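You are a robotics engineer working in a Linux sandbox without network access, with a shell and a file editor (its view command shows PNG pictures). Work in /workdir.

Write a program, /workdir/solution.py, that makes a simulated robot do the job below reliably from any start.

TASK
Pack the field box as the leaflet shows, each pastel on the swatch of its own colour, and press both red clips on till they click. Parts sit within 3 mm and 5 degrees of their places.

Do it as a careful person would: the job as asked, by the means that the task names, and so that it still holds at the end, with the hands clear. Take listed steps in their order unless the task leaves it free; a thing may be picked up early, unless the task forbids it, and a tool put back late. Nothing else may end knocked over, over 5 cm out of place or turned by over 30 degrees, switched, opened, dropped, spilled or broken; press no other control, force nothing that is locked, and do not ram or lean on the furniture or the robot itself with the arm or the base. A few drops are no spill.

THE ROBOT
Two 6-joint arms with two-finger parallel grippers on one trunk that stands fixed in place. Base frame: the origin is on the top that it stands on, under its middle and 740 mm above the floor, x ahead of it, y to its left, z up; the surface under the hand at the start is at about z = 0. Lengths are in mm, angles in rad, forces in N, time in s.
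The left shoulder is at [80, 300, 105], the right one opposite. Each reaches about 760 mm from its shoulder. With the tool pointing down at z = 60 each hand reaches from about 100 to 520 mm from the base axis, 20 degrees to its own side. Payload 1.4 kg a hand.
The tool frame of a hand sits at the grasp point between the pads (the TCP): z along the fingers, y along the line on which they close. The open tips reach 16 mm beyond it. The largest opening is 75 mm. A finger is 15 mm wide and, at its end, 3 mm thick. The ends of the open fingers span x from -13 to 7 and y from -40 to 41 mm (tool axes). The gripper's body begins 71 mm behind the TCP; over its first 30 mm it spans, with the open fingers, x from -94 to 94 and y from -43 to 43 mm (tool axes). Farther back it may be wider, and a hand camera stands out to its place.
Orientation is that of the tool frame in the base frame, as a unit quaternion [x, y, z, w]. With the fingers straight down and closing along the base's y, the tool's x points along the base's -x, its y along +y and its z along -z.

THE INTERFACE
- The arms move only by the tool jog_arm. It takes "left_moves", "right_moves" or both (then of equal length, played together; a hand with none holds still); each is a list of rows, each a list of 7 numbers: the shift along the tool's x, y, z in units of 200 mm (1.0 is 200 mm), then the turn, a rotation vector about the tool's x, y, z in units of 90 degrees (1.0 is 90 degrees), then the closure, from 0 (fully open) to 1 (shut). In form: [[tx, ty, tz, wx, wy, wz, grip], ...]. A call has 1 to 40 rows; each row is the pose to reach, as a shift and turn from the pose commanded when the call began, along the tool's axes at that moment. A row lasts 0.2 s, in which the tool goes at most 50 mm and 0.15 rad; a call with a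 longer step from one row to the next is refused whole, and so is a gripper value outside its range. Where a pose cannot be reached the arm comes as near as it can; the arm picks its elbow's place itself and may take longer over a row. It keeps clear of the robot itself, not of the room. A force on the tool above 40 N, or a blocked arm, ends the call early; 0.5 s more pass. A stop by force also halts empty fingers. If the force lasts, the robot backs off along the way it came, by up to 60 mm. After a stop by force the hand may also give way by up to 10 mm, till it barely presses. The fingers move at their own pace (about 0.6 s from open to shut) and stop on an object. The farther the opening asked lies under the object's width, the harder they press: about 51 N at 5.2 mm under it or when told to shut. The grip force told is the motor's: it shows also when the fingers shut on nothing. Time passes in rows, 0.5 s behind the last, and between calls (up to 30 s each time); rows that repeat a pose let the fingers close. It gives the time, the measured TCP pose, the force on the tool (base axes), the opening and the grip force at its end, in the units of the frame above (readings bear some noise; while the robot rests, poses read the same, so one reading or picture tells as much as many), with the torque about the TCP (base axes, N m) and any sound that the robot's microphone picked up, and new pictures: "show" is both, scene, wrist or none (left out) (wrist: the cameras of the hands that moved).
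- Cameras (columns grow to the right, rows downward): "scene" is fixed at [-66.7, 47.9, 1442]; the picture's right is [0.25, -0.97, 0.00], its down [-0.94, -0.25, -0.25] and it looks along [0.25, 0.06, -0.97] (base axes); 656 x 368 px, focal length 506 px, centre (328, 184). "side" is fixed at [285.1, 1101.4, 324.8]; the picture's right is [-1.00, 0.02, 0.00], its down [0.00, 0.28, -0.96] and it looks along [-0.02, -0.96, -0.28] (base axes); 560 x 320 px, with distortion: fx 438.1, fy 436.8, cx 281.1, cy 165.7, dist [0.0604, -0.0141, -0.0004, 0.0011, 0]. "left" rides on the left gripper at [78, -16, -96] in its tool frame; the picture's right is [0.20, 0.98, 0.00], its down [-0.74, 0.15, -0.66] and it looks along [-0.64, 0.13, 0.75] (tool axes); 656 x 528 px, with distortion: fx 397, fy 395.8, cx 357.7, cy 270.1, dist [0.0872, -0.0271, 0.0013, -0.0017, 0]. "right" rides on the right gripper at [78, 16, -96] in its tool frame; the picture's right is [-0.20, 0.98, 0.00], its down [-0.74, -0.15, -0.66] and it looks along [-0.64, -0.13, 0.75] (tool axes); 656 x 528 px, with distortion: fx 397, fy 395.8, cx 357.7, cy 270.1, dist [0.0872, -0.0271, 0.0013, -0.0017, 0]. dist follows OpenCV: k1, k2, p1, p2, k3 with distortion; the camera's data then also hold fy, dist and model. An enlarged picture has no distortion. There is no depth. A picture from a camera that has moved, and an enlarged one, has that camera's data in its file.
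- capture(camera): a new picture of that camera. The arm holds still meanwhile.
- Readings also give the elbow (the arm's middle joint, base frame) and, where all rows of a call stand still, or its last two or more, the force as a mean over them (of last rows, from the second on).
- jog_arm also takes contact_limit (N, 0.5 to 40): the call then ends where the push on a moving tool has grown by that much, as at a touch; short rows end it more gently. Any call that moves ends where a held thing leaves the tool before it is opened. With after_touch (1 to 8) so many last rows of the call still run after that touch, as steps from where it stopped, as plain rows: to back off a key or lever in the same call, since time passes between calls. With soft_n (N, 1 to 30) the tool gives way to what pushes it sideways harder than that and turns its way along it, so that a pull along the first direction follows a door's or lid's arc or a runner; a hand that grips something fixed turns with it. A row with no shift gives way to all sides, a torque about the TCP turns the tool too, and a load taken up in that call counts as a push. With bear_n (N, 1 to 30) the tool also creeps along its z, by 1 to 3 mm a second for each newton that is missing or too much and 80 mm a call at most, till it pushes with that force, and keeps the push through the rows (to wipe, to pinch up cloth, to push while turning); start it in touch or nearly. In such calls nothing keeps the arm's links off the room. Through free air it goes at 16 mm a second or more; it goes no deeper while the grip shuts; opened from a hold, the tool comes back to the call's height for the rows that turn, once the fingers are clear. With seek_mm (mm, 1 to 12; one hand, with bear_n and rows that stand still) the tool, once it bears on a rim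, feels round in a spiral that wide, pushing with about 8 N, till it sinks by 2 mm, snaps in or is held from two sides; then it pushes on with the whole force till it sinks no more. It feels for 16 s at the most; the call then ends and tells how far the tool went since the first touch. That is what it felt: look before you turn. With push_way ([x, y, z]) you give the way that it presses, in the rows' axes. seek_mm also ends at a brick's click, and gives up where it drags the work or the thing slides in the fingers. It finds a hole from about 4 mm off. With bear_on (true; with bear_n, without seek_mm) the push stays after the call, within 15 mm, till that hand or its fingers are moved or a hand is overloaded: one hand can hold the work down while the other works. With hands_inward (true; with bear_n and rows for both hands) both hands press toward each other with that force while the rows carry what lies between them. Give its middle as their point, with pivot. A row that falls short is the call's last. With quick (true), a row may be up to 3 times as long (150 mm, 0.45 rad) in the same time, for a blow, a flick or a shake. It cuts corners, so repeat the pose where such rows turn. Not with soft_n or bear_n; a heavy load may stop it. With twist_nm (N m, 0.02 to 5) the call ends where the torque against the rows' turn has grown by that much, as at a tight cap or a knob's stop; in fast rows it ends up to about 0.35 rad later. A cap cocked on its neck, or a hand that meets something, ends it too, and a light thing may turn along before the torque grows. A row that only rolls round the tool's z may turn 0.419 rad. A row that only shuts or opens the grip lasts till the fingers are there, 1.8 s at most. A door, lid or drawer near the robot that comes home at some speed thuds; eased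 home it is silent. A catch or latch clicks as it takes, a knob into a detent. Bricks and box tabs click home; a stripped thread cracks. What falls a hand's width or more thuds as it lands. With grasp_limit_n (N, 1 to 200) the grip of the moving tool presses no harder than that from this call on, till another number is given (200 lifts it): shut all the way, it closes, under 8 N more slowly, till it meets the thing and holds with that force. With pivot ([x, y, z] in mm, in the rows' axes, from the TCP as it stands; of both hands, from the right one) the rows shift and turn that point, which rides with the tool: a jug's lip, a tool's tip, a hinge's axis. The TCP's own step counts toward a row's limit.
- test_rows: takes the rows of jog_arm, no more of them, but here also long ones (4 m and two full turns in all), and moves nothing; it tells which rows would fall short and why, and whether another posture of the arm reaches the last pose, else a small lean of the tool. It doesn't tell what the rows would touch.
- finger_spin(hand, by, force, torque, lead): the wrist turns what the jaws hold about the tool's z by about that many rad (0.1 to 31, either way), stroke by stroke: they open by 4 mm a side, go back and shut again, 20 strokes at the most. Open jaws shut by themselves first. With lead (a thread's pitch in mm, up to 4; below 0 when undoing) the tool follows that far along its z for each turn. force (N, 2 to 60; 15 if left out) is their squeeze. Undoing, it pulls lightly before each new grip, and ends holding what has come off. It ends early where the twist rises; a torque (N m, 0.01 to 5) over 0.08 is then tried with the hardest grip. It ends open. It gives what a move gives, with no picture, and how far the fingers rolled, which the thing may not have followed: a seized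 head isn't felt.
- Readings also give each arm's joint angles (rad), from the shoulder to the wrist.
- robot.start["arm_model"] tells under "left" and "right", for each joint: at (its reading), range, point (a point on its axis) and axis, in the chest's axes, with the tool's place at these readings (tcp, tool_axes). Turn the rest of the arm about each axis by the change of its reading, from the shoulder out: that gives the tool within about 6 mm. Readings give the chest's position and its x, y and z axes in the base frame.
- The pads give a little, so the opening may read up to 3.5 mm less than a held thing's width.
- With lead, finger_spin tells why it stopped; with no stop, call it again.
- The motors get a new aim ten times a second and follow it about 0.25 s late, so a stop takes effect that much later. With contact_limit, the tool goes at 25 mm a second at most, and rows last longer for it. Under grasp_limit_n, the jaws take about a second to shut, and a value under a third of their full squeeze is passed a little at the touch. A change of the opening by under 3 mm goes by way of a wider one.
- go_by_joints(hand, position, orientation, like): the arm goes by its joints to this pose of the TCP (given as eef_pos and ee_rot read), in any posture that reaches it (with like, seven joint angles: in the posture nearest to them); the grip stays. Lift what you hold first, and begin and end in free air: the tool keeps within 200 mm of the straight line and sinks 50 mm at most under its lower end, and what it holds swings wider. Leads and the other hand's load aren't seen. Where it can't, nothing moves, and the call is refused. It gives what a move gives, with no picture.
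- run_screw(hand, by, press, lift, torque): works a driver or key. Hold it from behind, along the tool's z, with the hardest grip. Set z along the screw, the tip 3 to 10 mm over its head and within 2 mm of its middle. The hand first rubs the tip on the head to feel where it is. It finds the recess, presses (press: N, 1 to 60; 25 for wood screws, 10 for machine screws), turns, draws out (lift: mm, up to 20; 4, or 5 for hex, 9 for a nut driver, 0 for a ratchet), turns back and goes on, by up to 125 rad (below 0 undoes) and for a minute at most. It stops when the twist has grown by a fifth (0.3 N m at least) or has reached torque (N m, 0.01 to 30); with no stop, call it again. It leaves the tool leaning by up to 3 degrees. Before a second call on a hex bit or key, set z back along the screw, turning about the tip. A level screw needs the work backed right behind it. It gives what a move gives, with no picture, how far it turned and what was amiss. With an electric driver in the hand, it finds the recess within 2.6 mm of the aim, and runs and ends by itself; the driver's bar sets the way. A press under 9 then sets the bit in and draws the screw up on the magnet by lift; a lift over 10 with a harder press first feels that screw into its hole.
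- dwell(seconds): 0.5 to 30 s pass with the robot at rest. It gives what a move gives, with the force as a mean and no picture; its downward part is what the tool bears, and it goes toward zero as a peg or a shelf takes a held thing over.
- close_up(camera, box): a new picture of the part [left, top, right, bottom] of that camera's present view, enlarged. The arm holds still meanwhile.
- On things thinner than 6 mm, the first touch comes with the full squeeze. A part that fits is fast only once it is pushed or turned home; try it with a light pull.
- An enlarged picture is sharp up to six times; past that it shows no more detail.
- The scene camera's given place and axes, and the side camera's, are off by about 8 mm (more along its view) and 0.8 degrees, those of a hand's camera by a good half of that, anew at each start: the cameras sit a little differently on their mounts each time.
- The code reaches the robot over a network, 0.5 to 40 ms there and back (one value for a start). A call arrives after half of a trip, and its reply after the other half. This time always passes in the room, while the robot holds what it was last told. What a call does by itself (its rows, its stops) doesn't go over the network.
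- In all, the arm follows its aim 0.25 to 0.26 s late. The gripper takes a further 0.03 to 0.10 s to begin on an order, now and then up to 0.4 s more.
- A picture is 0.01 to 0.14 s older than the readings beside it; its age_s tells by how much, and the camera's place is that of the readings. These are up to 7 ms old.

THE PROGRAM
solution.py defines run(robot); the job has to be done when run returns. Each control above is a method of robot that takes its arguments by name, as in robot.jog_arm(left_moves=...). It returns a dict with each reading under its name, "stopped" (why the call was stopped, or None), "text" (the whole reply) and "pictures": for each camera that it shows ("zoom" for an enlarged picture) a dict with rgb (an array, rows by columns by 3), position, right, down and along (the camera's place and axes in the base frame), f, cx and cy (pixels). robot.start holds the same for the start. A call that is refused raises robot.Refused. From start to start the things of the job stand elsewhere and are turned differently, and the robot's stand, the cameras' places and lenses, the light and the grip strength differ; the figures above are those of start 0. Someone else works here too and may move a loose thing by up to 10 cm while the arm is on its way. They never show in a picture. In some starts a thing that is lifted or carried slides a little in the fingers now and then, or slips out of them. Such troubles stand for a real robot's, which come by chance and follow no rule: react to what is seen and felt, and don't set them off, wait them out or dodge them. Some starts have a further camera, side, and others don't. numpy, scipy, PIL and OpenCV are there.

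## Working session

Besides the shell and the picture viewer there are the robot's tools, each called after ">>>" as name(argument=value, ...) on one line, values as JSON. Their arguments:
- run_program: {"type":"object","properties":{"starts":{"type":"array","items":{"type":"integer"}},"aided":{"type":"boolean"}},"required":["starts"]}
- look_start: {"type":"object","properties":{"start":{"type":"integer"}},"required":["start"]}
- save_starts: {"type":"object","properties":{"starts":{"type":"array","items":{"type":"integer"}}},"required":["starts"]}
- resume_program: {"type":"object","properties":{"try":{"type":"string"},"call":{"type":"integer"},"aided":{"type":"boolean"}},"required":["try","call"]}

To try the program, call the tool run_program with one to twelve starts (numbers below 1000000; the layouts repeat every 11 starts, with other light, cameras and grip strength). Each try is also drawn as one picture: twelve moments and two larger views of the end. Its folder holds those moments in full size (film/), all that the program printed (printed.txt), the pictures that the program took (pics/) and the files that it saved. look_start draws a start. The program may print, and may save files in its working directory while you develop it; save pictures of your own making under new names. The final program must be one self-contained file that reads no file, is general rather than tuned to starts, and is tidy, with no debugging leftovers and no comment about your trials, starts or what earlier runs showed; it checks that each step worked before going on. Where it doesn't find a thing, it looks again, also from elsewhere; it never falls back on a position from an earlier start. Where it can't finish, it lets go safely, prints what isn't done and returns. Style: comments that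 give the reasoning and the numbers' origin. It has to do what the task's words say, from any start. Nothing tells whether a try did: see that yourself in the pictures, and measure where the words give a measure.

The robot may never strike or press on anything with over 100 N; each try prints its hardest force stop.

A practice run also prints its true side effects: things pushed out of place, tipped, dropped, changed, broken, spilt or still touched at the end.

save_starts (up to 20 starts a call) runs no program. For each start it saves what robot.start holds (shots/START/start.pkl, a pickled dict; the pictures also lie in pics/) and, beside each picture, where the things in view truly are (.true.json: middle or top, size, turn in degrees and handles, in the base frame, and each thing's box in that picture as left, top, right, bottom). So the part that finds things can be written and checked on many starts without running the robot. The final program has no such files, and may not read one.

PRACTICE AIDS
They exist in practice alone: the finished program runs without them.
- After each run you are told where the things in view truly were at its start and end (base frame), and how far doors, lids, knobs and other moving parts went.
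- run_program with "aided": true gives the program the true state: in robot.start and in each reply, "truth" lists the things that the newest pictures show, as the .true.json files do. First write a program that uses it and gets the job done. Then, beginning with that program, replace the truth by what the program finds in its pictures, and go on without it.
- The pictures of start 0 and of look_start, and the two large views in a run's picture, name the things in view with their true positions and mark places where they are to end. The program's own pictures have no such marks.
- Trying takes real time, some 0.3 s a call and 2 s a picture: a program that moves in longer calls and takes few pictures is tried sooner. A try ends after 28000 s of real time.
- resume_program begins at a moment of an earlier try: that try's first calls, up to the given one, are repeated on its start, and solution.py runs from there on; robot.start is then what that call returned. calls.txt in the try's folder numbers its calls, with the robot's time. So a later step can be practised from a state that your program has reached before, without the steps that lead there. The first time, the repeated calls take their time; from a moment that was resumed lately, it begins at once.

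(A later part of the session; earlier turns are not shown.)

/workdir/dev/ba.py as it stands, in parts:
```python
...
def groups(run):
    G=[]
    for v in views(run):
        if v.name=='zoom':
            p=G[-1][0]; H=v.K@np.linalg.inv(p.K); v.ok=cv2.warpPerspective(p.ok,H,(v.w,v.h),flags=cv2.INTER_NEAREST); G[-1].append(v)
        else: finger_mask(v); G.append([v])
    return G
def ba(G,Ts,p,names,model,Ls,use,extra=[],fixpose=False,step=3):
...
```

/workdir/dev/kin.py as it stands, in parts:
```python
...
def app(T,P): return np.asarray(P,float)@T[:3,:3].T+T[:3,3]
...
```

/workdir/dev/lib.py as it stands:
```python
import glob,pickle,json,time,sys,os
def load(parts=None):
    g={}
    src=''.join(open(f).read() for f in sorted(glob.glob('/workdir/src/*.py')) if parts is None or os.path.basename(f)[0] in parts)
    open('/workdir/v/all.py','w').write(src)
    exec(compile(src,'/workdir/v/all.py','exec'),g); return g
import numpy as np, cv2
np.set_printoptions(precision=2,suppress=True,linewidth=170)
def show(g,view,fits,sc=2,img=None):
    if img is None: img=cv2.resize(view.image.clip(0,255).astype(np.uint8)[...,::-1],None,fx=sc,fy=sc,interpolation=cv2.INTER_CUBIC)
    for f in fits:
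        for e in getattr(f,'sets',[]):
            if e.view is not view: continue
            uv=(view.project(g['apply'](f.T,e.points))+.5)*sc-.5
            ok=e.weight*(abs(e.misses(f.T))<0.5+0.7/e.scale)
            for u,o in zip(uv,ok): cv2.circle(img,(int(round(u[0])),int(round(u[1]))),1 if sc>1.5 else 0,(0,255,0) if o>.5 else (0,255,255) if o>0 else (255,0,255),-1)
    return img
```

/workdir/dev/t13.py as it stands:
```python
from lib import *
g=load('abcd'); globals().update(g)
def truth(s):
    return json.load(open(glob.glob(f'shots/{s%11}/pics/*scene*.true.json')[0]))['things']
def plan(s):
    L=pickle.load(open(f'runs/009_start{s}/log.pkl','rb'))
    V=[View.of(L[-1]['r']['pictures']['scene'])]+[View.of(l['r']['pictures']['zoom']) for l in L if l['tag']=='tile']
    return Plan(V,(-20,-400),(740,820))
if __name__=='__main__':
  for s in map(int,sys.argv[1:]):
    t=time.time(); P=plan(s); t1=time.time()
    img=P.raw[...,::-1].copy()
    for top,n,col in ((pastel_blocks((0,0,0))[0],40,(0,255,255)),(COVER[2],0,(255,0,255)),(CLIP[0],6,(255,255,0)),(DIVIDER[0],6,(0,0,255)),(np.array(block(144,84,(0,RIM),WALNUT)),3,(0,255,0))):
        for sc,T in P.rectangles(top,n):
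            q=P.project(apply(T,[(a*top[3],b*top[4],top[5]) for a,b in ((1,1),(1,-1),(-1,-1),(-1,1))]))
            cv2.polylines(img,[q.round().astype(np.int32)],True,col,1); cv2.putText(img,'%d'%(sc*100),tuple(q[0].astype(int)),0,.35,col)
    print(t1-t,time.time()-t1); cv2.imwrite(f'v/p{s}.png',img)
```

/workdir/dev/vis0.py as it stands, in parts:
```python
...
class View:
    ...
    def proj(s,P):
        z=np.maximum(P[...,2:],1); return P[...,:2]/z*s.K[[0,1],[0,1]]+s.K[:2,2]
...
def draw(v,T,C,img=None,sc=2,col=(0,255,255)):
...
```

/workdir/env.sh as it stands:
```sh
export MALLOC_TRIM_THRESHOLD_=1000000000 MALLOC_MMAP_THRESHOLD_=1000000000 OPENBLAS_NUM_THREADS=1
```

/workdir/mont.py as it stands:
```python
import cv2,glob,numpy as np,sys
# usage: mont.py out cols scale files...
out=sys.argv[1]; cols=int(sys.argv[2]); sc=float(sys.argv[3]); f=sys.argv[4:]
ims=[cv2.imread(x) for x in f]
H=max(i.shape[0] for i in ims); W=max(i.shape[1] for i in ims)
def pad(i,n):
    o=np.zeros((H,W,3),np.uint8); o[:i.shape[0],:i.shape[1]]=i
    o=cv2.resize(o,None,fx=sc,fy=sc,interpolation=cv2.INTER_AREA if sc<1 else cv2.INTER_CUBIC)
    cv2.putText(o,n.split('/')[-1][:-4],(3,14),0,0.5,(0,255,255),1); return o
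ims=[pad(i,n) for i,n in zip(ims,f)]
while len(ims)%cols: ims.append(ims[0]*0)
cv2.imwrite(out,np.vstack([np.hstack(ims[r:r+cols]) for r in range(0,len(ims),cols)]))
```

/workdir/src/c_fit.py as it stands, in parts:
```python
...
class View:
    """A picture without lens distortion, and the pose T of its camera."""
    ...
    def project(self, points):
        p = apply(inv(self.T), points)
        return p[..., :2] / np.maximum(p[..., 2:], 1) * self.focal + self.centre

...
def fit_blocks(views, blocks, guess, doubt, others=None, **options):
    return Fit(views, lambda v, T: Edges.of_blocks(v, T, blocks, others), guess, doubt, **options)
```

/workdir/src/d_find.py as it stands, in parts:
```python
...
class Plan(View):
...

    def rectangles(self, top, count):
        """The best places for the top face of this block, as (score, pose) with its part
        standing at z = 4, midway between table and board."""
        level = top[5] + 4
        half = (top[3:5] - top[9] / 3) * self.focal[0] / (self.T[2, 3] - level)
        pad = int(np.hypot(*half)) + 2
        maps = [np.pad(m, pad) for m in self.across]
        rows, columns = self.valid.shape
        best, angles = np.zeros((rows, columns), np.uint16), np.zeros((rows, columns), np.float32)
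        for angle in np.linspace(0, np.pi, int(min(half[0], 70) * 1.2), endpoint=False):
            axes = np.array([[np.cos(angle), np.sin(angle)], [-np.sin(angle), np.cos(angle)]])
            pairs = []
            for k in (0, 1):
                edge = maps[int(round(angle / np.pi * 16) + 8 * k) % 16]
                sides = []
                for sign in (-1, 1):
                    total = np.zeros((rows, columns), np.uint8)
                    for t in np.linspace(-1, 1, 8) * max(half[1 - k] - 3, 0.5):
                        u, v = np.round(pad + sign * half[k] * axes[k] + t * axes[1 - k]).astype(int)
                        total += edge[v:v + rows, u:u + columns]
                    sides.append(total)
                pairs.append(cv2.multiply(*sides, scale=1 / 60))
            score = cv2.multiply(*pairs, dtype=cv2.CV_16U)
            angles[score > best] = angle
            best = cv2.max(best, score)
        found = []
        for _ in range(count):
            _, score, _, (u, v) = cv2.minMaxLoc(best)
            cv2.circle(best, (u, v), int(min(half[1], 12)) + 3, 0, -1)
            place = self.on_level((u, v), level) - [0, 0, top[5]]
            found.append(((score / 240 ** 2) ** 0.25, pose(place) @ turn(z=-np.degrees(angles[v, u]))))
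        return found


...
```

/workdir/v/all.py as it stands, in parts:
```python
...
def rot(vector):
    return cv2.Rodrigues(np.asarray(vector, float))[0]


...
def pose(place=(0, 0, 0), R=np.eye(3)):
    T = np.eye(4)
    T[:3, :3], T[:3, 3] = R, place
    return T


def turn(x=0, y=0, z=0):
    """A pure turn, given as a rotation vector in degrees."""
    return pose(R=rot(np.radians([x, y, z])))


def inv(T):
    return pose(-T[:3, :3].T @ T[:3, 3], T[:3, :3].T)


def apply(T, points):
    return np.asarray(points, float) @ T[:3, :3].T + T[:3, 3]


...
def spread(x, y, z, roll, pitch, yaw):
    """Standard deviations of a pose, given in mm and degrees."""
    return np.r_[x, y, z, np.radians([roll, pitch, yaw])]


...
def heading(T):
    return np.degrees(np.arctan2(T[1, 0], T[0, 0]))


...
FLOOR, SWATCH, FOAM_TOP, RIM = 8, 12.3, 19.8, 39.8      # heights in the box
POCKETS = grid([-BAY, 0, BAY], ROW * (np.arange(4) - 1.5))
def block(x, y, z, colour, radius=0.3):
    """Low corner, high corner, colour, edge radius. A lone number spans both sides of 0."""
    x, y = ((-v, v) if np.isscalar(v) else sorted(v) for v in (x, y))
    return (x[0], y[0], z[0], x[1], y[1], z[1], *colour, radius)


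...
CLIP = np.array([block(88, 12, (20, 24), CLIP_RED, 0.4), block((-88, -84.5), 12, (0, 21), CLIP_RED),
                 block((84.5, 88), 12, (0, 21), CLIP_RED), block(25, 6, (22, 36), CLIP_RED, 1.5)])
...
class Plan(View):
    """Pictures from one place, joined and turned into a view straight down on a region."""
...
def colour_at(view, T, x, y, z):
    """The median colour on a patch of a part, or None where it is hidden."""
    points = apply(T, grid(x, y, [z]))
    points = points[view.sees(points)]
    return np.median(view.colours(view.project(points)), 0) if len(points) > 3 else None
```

View /workdir/v/a.png

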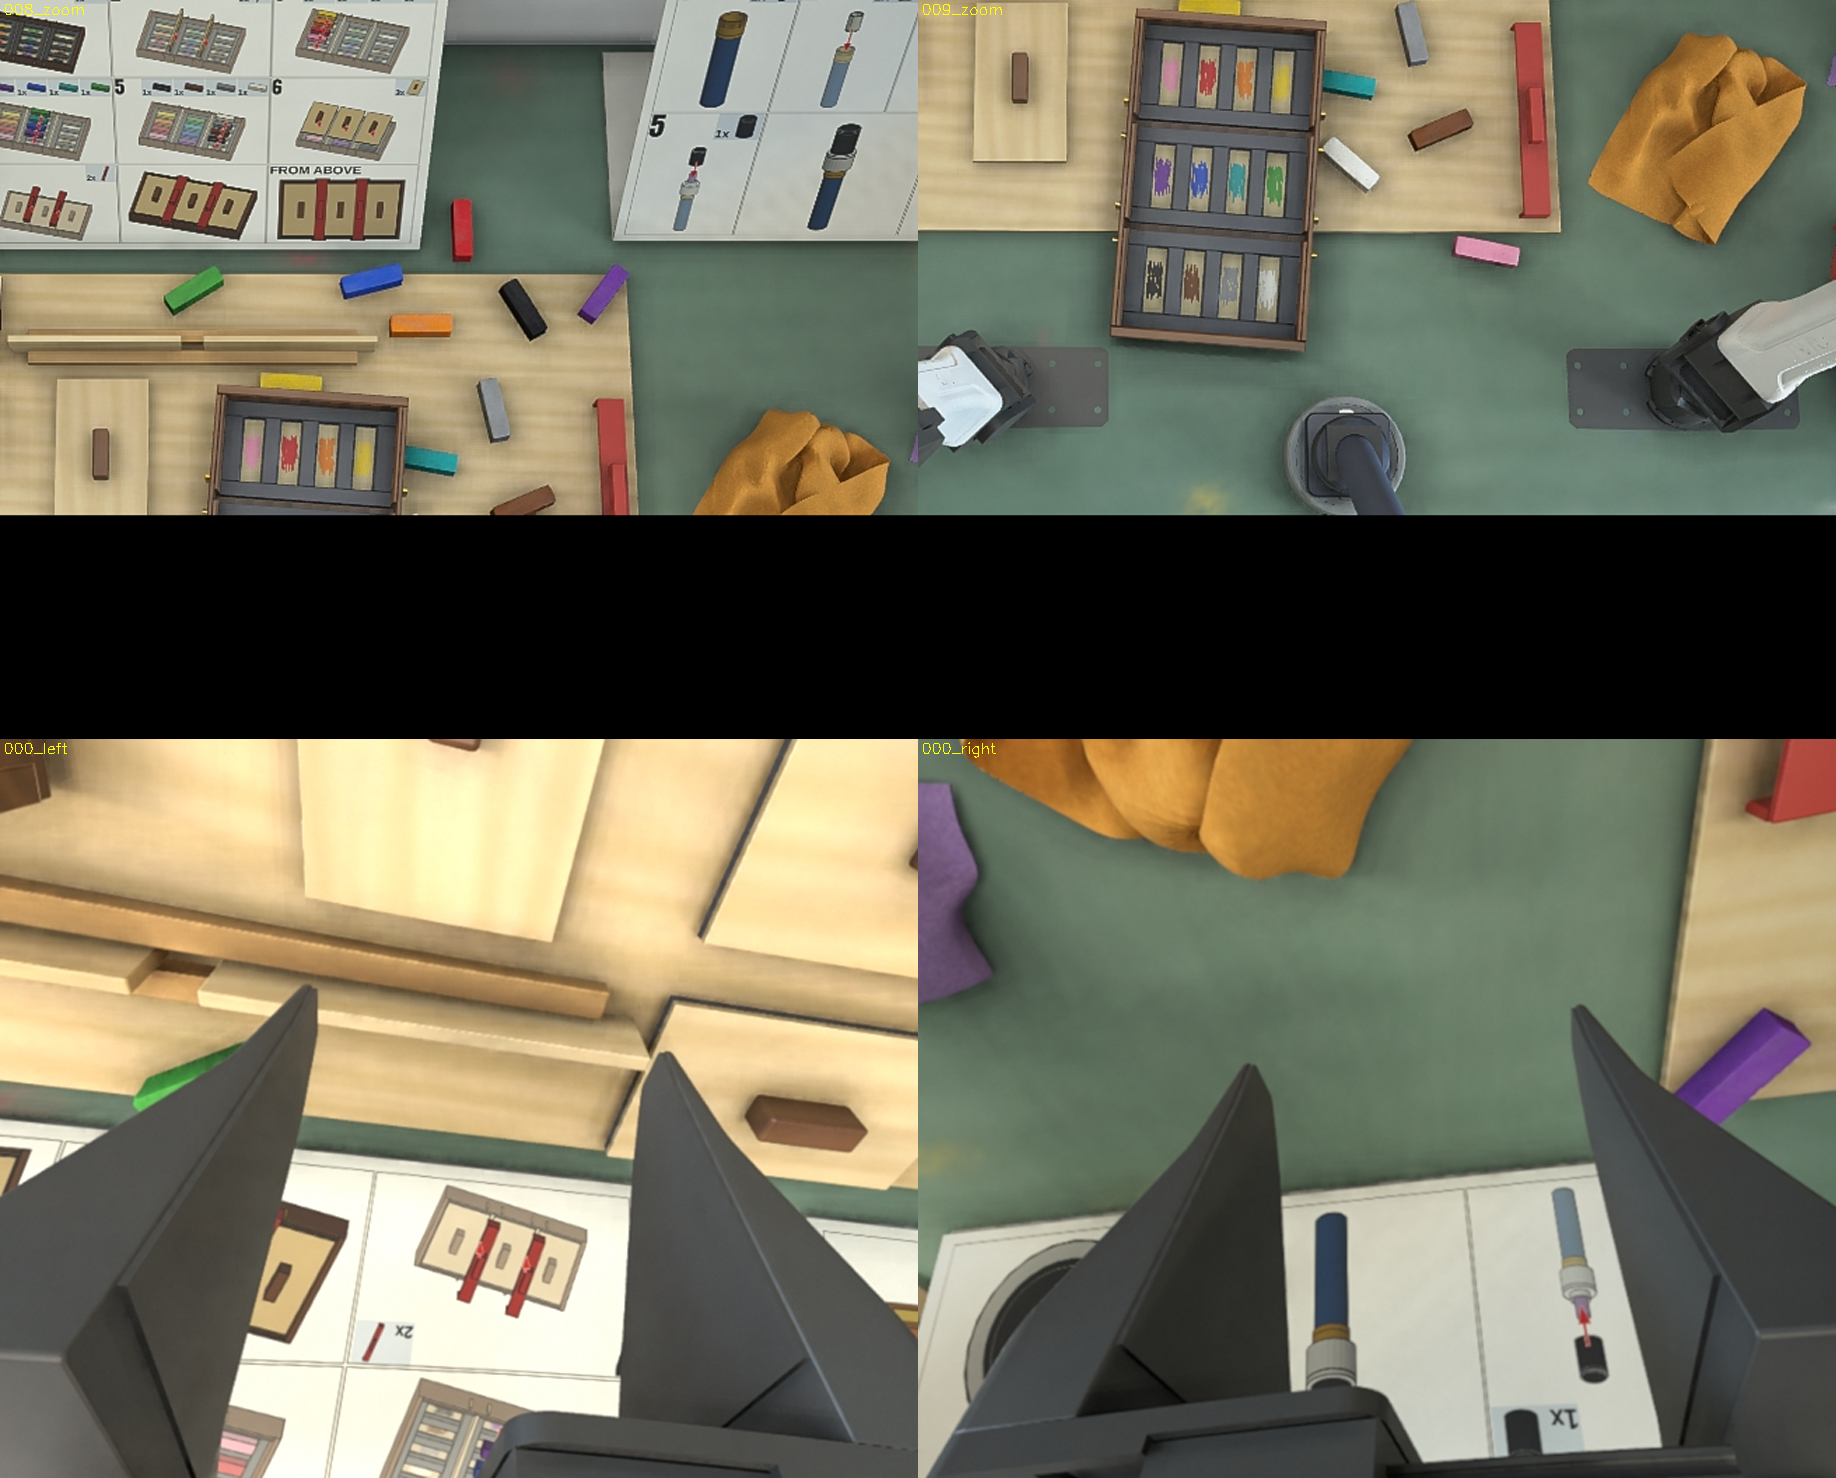

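```bash
cd /workdir; . ./env.sh
python3 - <<'E'
s=open('src/d_find.py').read()
s=s.replace("""        best, angles = np.zeros((rows, columns), np.uint16), np.zeros((rows, columns), np.float32)
        for angle in np.linspace(0, np.pi, int(min(half[0], 70) * 1.2), endpoint=False):
""","""        best, which = np.zeros((rows, columns), np.uint16), np.zeros((rows, columns), np.uint8)
        angles = np.linspace(0, np.pi, int(min(half[0], 70) * 1.2), endpoint=False)
        for index, angle in enumerate(angles):
""")
s=s.replace("""            angles[score > best] = angle
""","""            which = cv2.max(which, cv2.compare(score, best, cv2.CMP_GT) & index)
""")
s=s.replace("angles[v, u]","angles[which[v, u]]")
s=s.replace("""    def rectangles(""","""        self.grounds = self.bare_ground()

    def bare_ground(self):
        \"\"\"Masks of the two commonest tints within the arms' easy reach: table and board.
        Tints are used since shadows and patches of sun change them little.\"\"\"
        smooth = cv2.blur(self.image, (3, 3)) + 3
        tint = (smooth[..., :2] / smooth.sum(2, keepdims=True) * 200).astype(np.uint8)
        rest = (self.valid > 0) & (smooth[..., 1] > 35)
        reach = int(self.project((500, 0, self.LEVEL))[0])
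        masks = []
        for _ in range(2):
            counts = cv2.calcHist([tint[:, :reach]], [0, 1], rest[:, :reach].astype(np.uint8), [200, 200], [0, 200] * 2)
            peak = np.array(cv2.minMaxLoc(cv2.GaussianBlur(counts, (0, 0), 1))[3][::-1])
            mask = rest & (np.linalg.norm((tint - peak.astype(np.float32)) / [6, 3.5], axis=2) < 1)
            masks.append((peak[0], mask))
            rest = rest & ~mask
        return [mask.astype(np.uint8) for _, mask in sorted(masks, key=lambda m: m[0])]     # the board is redder

    def rectangles(""").replace("\n\n        self.grounds","\n        self.grounds")
open('src/d_find.py','w').write(s)
E
cat > dev/t14.py <<'E'
from t13 import *
out=[]
for s in range(11,22):
    P=plan(s); t=time.time(); best=None
    for sc,T in P.rectangles(np.array(block(144,84,(0,RIM),WALNUT)),5):
        f=fit_blocks([P],BOX,T,spread(3,3,5,3,3,1),reach=5)
        if best is None or f.support>best.support: best=f
        print('%.2f/%.2f'%(sc,f.support),end=' ')
    print(s,best.T[:3,3],heading(best.T),best.T[:3,2],time.time()-t)
    img=show(g,P,[best],1); img[P.grounds[0]>0]//=2; img[P.grounds[1]>0]//=np.array([1,2,2],np.uint8); cv2.imwrite(f'v/p{s}.png',img); out.append((s,P,best.T))
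E
python3 dev/t14.py; python3 mont.py v/a.png 6 0.5 v/p1[1-9].png v/p2[01].png
```

```text
0.76/0.87 0.74/0.23 0.72/0.22 0.71/0.19 0.66/0.19 11 [295.57 190.02   6.73] -90.29089274335114 [ 0.02 -0.01  1.  ] 5.204800605773926
0.77/0.22 0.74/0.83 0.67/0.21 0.66/0.47 0.66/0.19 12 [314.79 225.57   8.42] -88.99937649189602 [-0.01 -0.01  1.  ] 3.738415479660034
0.87/0.86 0.79/0.32 0.74/0.26 0.67/0.24 0.66/0.20 13 [242.56  95.63   5.51] -4.2078058346793075 [-0.09  0.05  1.  ] 3.8602850437164307
0.77/0.87 0.76/0.23 0.69/0.25 0.68/0.21 0.68/0.21 14 [291.66 211.7    7.65] -89.92833179335686 [ 0.02 -0.01  1.  ] 3.410325527191162
0.74/0.79 0.69/0.24 0.69/0.25 0.68/0.36 0.67/0.15 15 [302.53 191.85  17.54] -90.49752139868018 [0.01 0.01 1.  ] 3.3377363681793213
0.87/0.87 0.81/0.32 0.80/0.28 0.75/0.55 0.73/0.46 16 [305.58 193.6    2.3 ] -90.34233513360198 [ 0.03 -0.    1.  ] 4.518294334411621
0.86/0.76 0.75/0.26 0.71/0.25 0.70/0.19 0.69/0.21 17 [272.64 196.86  -1.41] -90.35674320618996 [-0.01  0.    1.  ] 2.414212703704834
0.82/0.25 0.79/0.83 0.74/0.24 0.67/0.23 0.66/0.22 18 [289.36 213.36   7.4 ] -89.38238067158153 [ 0.02 -0.    1.  ] 3.386348247528076
0.78/0.21 0.75/0.21 0.72/0.77 0.70/0.21 0.64/0.18 19 [287.77 203.81   5.69] -89.34583511907613 [ 0.01 -0.    1.  ] 3.236079692840576
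0.85/0.87 0.74/0.27 0.70/0.23 0.68/0.27 0.67/0.24 20 [310.17 169.96   9.67] -90.42732830246985 [0.01 0.02 1.  ] 3.5548906326293945
0.87/0.83 0.80/0.29 0.76/0.21 0.75/0.18 0.71/0.55 21 [296.03 186.91  16.08] -90.02061606316344 [0. 0. 1.] 3.280344009399414
```

View /workdir/v/a.png

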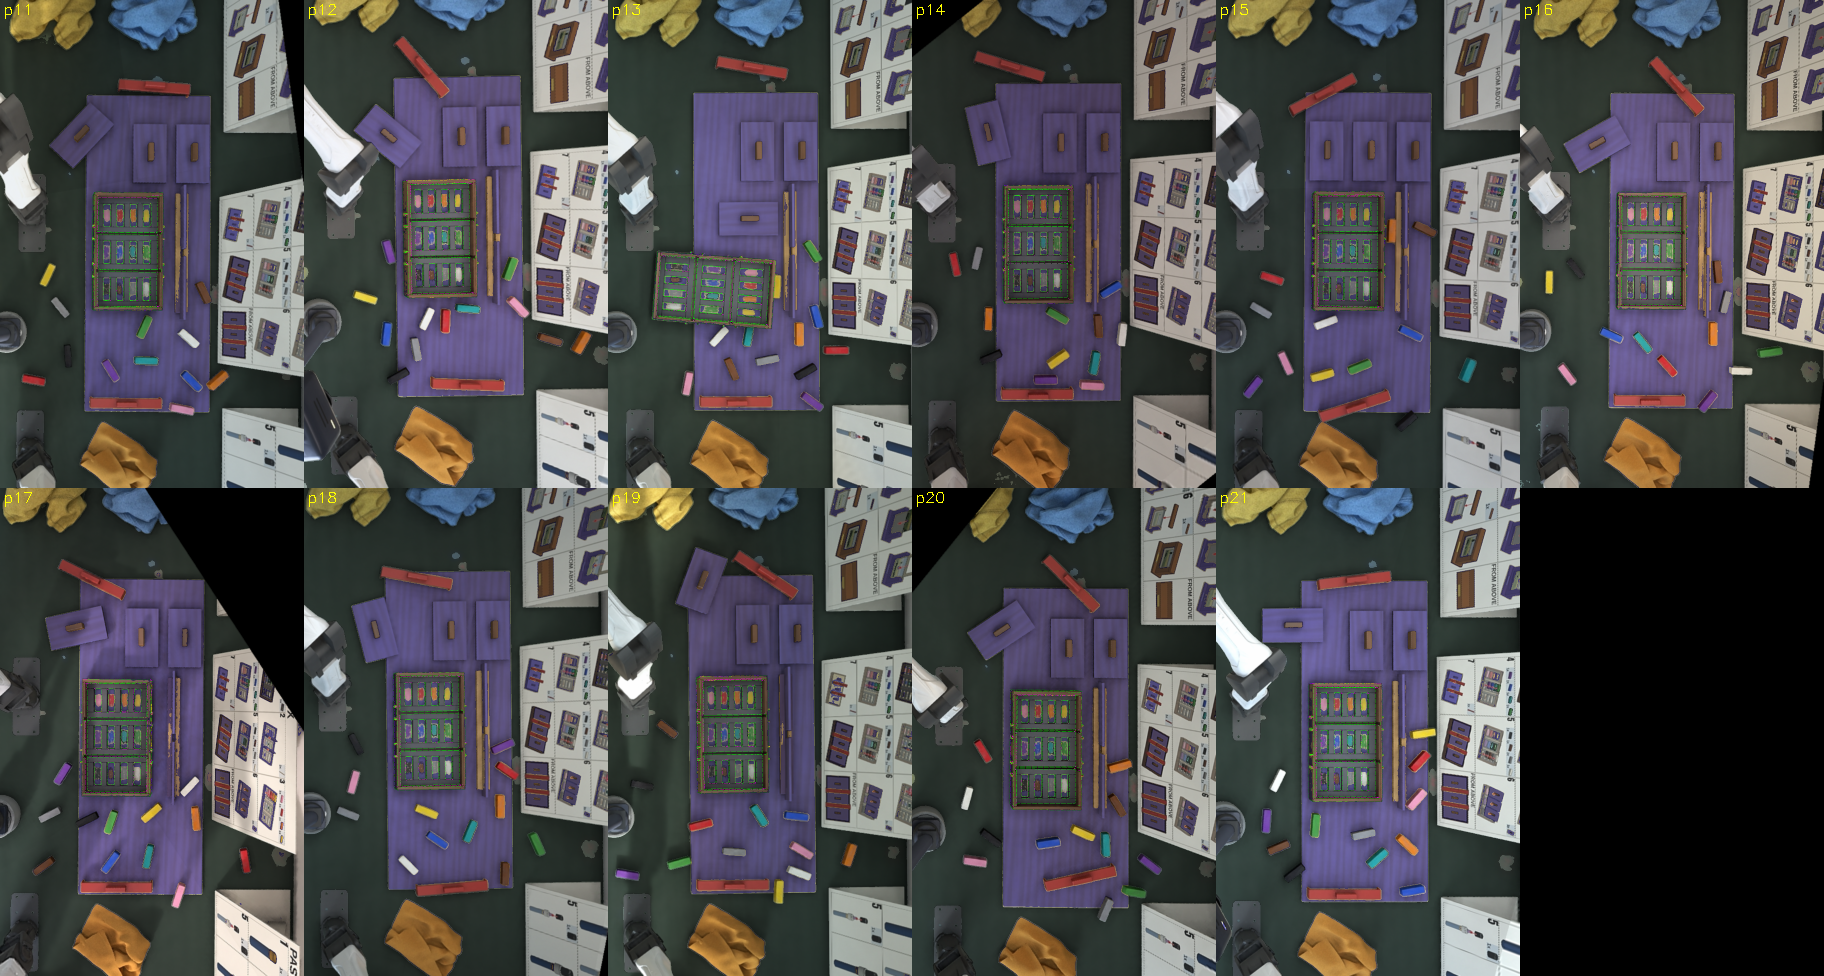

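```bash
cd /workdir; . ./env.sh
cat > dev/t15.py <<'E'
from t13 import *
D={}
for s in range(11,22):
    L=pickle.load(open(f'runs/009_start{s}/log.pkl','rb'))
    V=[View.of(L[-1]['r']['pictures']['scene'])]+[View.of(l['r']['pictures']['zoom']) for l in L if l['tag']=='tile']
    P=Plan(V,(-20,-400),(740,820))
    f=max((fit_blocks([P],BOX,T,spread(3,3,5,3,3,1),reach=5) for sc,T in P.rectangles(np.array(block(144,84,(0,RIM),WALNUT)),4)),key=lambda f:f.support)
    tr=truth(s); b=tr[0]; B=f.T
    if abs((heading(B)-b['yaw']+180)%360-180)>90: B=B@turn(z=180)
    C=pose(b['centre'])@turn(z=b['yaw']-heading(B))@pose(-apply(B,(0,0,20)))
    for v in V: v.T=C@v.T
    B=C@B; P=Plan(V,(-20,-400),(740,820)); D[s]=(V,B)
    gr=[np.median(P.image[m>0],0) for m in P.grounds]
    print(s,'mat',gr[0],'board',gr[1])
    row=[]
    for t in tr[1:13]:
        T=pose(np.array(t['centre'])-[0,0,8.5])@turn(z=t['yaw']); c=colour_at(P,T,np.linspace(-20,20,9),[-3,0,3],17)
        row.append(c)
    row=np.array(row); pal=np.array(list(PALETTE.values()),float)
    n=row*np.array(PLYWOOD)/gr[1]
    i,j=linear_sum_assignment(np.linalg.norm(pal[:,None]-n,axis=2)); print('  ',' '.join('%d,%d,%d'%tuple(c) for c in n[j]))
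    sw=np.array([colour_at(P,B,np.linspace(x-13,x+13,9),[y-3,y,y+3],SWATCH) for x,y in POCKETS])*np.array(PLYWOOD)/gr[1]
    print('  s',' '.join('%d,%d,%d'%tuple(c) for c in sw))
pickle.dump({s:([(v.raw,v.focal,v.centre,v.T,v.valid) for v in V],B) for s,(V,B) in D.items()},open('v/scenes.pkl','wb'))
E
python3 dev/t15.py
```

```text
11 mat [76.27 92.83 81.85] board [151.25 137.5  105.34]
   269,183,216 233,62,64 232,137,55 268,229,52 141,86,196 56,104,226 52,195,194 89,181,86 49,49,49 134,90,63 170,170,162 281,286,269
  s 210,151,165 191,75,71 215,134,63 223,200,67 121,88,153 86,110,194 79,171,163 95,169,86 81,81,72 121,94,71 142,145,139 211,214,197
12 mat [ 96.75 115.27 102.34] board [189.84 165.34 127.14]
   253,178,201 227,63,66 203,121,51 251,234,71 134,82,173 58,103,215 54,184,177 89,172,81 52,54,54 129,86,60 162,168,164 258,267,252
  s 212,151,160 190,77,70 208,134,65 216,192,67 125,91,146 94,110,185 80,163,153 97,156,82 84,80,67 121,89,65 139,140,132 209,212,193
13 mat [ 90.45 111.    96.55] board [185.87 166.91 127.11]
   241,165,186 204,54,57 237,145,60 215,189,49 120,72,159 56,98,203 42,146,141 84,165,76 46,46,47 131,88,61 155,159,155 239,242,225
  s 209,151,158 188,81,75 206,135,71 210,190,74 122,89,147 83,107,175 82,158,150 96,153,84 80,79,71 119,91,70 140,144,137 202,206,188
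14 mat [74.47 85.07 75.3 ] board [148.9  125.84  96.3 ]
   251,165,195 224,59,64 255,146,38 262,234,60 122,73,165 56,101,221 46,174,173 84,166,80 47,47,49 127,86,59 162,168,167 266,271,252
  s 205,146,162 185,76,76 214,133,71 211,192,73 117,87,150 85,106,193 74,164,161 91,155,86 67,68,64 115,87,65 138,140,136 209,213,199
15 mat [79.22 96.14 88.91] board [159.23 140.78 110.32]
   251,168,198 228,65,69 225,130,58 262,235,63 126,76,179 57,102,219 46,168,166 86,174,84 46,48,51 128,87,61 159,167,167 263,269,250
  s 207,148,162 186,73,70 201,126,65 208,186,70 119,86,150 89,111,187 77,162,157 91,153,81 73,73,67 117,91,70 135,138,133 202,206,189
16 mat [ 93.89 110.1   96.28] board [197.03 169.61 128.75]
   231,160,187 215,60,62 235,145,59 236,218,55 119,71,153 59,104,215 53,184,176 71,139,61 50,51,51 136,89,58 157,159,149 233,236,211
  s 223,162,171 200,90,81 225,148,75 227,206,76 139,101,163 96,120,195 89,178,165 105,170,93 94,94,85 134,106,79 154,157,146 226,229,208
17 mat [ 87.1  102.02  91.78] board [171.81 148.1  115.9 ]
   302,205,228 195,57,56 239,137,58 269,235,56 147,89,192 65,113,233 49,176,166 102,199,93 48,47,48 115,77,52 162,167,161 268,269,240
  s 215,151,162 194,80,80 204,130,74 199,177,75 113,84,139 78,103,169 75,154,144 89,148,86 70,72,68 110,84,67 131,135,127 202,204,183
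18 mat [77.41 95.21 85.58] board [164.76 148.3  114.67]
   259,175,202 223,61,64 244,144,63 264,235,59 133,79,174 56,100,213 49,175,170 75,150,71 48,50,51 115,77,52 150,158,156 263,269,250
  s 228,162,177 203,85,81 227,146,74 229,204,78 134,99,161 101,121,197 86,177,167 105,173,93 85,85,76 131,103,77 155,158,149 228,229,210
19 mat [79.36 97.5  84.12] board [149.39 134.62 100.42]
   259,175,211 254,68,70 223,134,59 253,233,61 160,99,211 54,103,228 51,197,196 108,206,98 64,63,64 138,90,61 168,174,170 265,278,265
  s 215,148,159 191,76,73 212,130,67 216,195,68 121,87,147 87,108,189 74,165,156 94,159,88 78,79,73 115,86,68 136,140,134 209,215,202
20 mat [77.34 93.95 83.25] board [155.67 136.88 101.99]
   258,175,212 233,64,69 251,147,64 272,243,62 127,77,180 58,106,230 50,183,182 75,154,74 49,50,53 130,88,61 156,164,167 283,293,278
  s 205,143,157 186,69,67 211,128,60 210,187,61 117,83,147 74,98,184 69,157,150 86,150,78 63,62,58 113,80,59 132,135,131 205,208,194
21 mat [ 93.25 117.16 107.49] board [185.15 169.59 132.85]
   265,178,203 231,66,70 247,151,67 265,235,59 134,82,181 55,98,208 51,185,180 88,177,85 47,49,51 125,86,62 166,171,168 276,277,258
  s 214,151,165 193,79,74 213,134,68 213,191,70 126,94,154 86,110,189 77,169,161 94,164,84 79,79,68 121,92,67 146,148,139 218,220,202
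```

```bash
cd /workdir; . ./env.sh; cat > dev/t16.py <<'E'
import sys; sys.path.insert(0,'dev')
from ba import *
G=groups('runs/008_start0'); G=[g for g in G if g[0].name=='left' and g[0].e['tag']!='start'][-7:]
Tc,=pickle.load(open('v/Tc8.pkl','rb'))
def model(p):
    p=type('P',(),p)
    return [cub(-p.L,p.L,-p.w,p.w,p.h-p.t,p.h,'clip',.4),cub(-p.L,-p.L+p.lt,-p.w,p.w,p.z0,p.h-1,'clip',.4),cub(p.L-p.lt,p.L,-p.w,p.w,p.z0,p.h-1,'clip',.4),cub(-p.hl,p.hl,-p.hw,p.hw,p.h-3,p.hz,'clip',1.5),cub(-400,400,-400,400,-5,-1,'mat')]
p=dict(L=90,w=12,h=24,t=4,lt=4,z0=0,hl=25,hw=6,hz=36)
T0=pose(rot([0,0,np.arctan2(615-629,452-270.5)]),(361.5,622,1))
Ts=[inv(T)@T0 for T in Tc]
use=lambda c:c[6]=='clip'
ba(G,Ts,p,[],model,(14,10,6,4),use,step=2)
ba(G,Ts,p,['w','t','lt','z0','hl','hw','hz'],model,(6,4,3,2,2),use,step=1.5)
print([app(Tc[i]@Ts[i],(0,0,24)) for i in range(7)])
for i in (1,3,4,5):
    im=draw(G[i][0],Ts[i],model(p)[:4],sc=3); u=G[i][0].proj(app(Ts[i],[(-95,0,10),(95,0,10)])); c=(u.mean(0)*3).astype(int)
    cv2.imwrite(f'v/c{i}.png',np.pad(im,((700,700),(700,700),(0,0)))[c[1]+700-(600 if i==1 else 200):c[1]+700+(600 if i==1 else 200),c[0]:c[0]+1400])
print([len(g) for g in G])
E
python3 dev/t16.py; python3 mont.py v/a.png 1 1.0 v/c3.png v/c4.png v/c5.png
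cat > dev/t17.py <<'E'
from lib import *
g=load('abcd'); globals().update(g)
D=pickle.load(open('v/scenes.pkl','rb')); R={}
for s,(V,B) in D.items():
    P=Plan([View(*v) for v in V],(-20,-400),(740,820)); k=np.array([170,150,116])/np.median(P.image[P.grounds[1]>0],0)
    for n,a in dict(wall=([-140,140],np.linspace(-60,60,9),RIM),foam=(np.linspace(-110,110,15),[-33,0,33],FOAM_TOP),paper=([-117,-67,-25,25,67,117],POCKETS[:4,1],SWATCH)).items(): R.setdefault(n,[]).append(colour_at(P,B,*a)*k)
    R.setdefault('cover',[]).append(colour_at(P,pose((355,450,8)),[-30,30],np.linspace(-60,60,5),10)*k)
    R.setdefault('knob',[]).append(colour_at(P,pose((355,450,8)),[-2,2],np.linspace(-15,15,5),28)*k)
    R.setdefault('div',[]).append(colour_at(P,pose((437,288,8)),[0],np.linspace(-60,60,15),30)*k)
    for sc,T in P.rectangles(CLIP[0],6):
        c=colour_at(P,T,[-70,-50,50,70],[-5,5],24)
        if c is not None and c[0]>2*c[1]: R.setdefault('clip',[]).append(c*k)
for n,v in R.items(): print(n,np.median(v,0),np.std(v,0),len(v))
E
python3 dev/t17.py
```

```text
4 0.175 {}
2 0.089 {'w': 12.1, 't': 0.0, 'lt': 2.8, 'z0': 4.3, 'hl': 24.4, 'hw': 6.1, 'hz': 37.9}
2 0.089 {'w': 12.1, 't': 0.0, 'lt': 2.9, 'z0': 4.4, 'hl': 24.5, 'hw': 6.4, 'hz': 37.6}
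[array([362.52, 622.22,  23.45]), array([358.69, 613.32,  46.76]), array([357.08, 603.69,  55.15]), array([359.88, 624.78,  22.39]), array([360.51, 626.45,  18.06]), array([362.87, 624.25,  24.32]), array([363.  , 623.65,  22.68])]
[1, 1, 1, 1, 1, 1, 1]
wall [119.31  92.37  79.23] [3.75 4.2  4.  ] 11
foam [86.72 88.89 95.1 ] [2.55 2.53 3.2 ] 11
paper [137.63 127.08 106.37] [8.18 7.77 6.13] 11
cover [185.32 163.74 126.82] [8.09 7.45 6.36] 11
knob [119.28  88.96  69.89] [5.51 4.68 4.8 ] 11
div [209.1  189.79 155.58] [4.36 3.32 4.42] 11
clip [155.85  64.33  60.27] [10.44  5.21  5.99] 22
```

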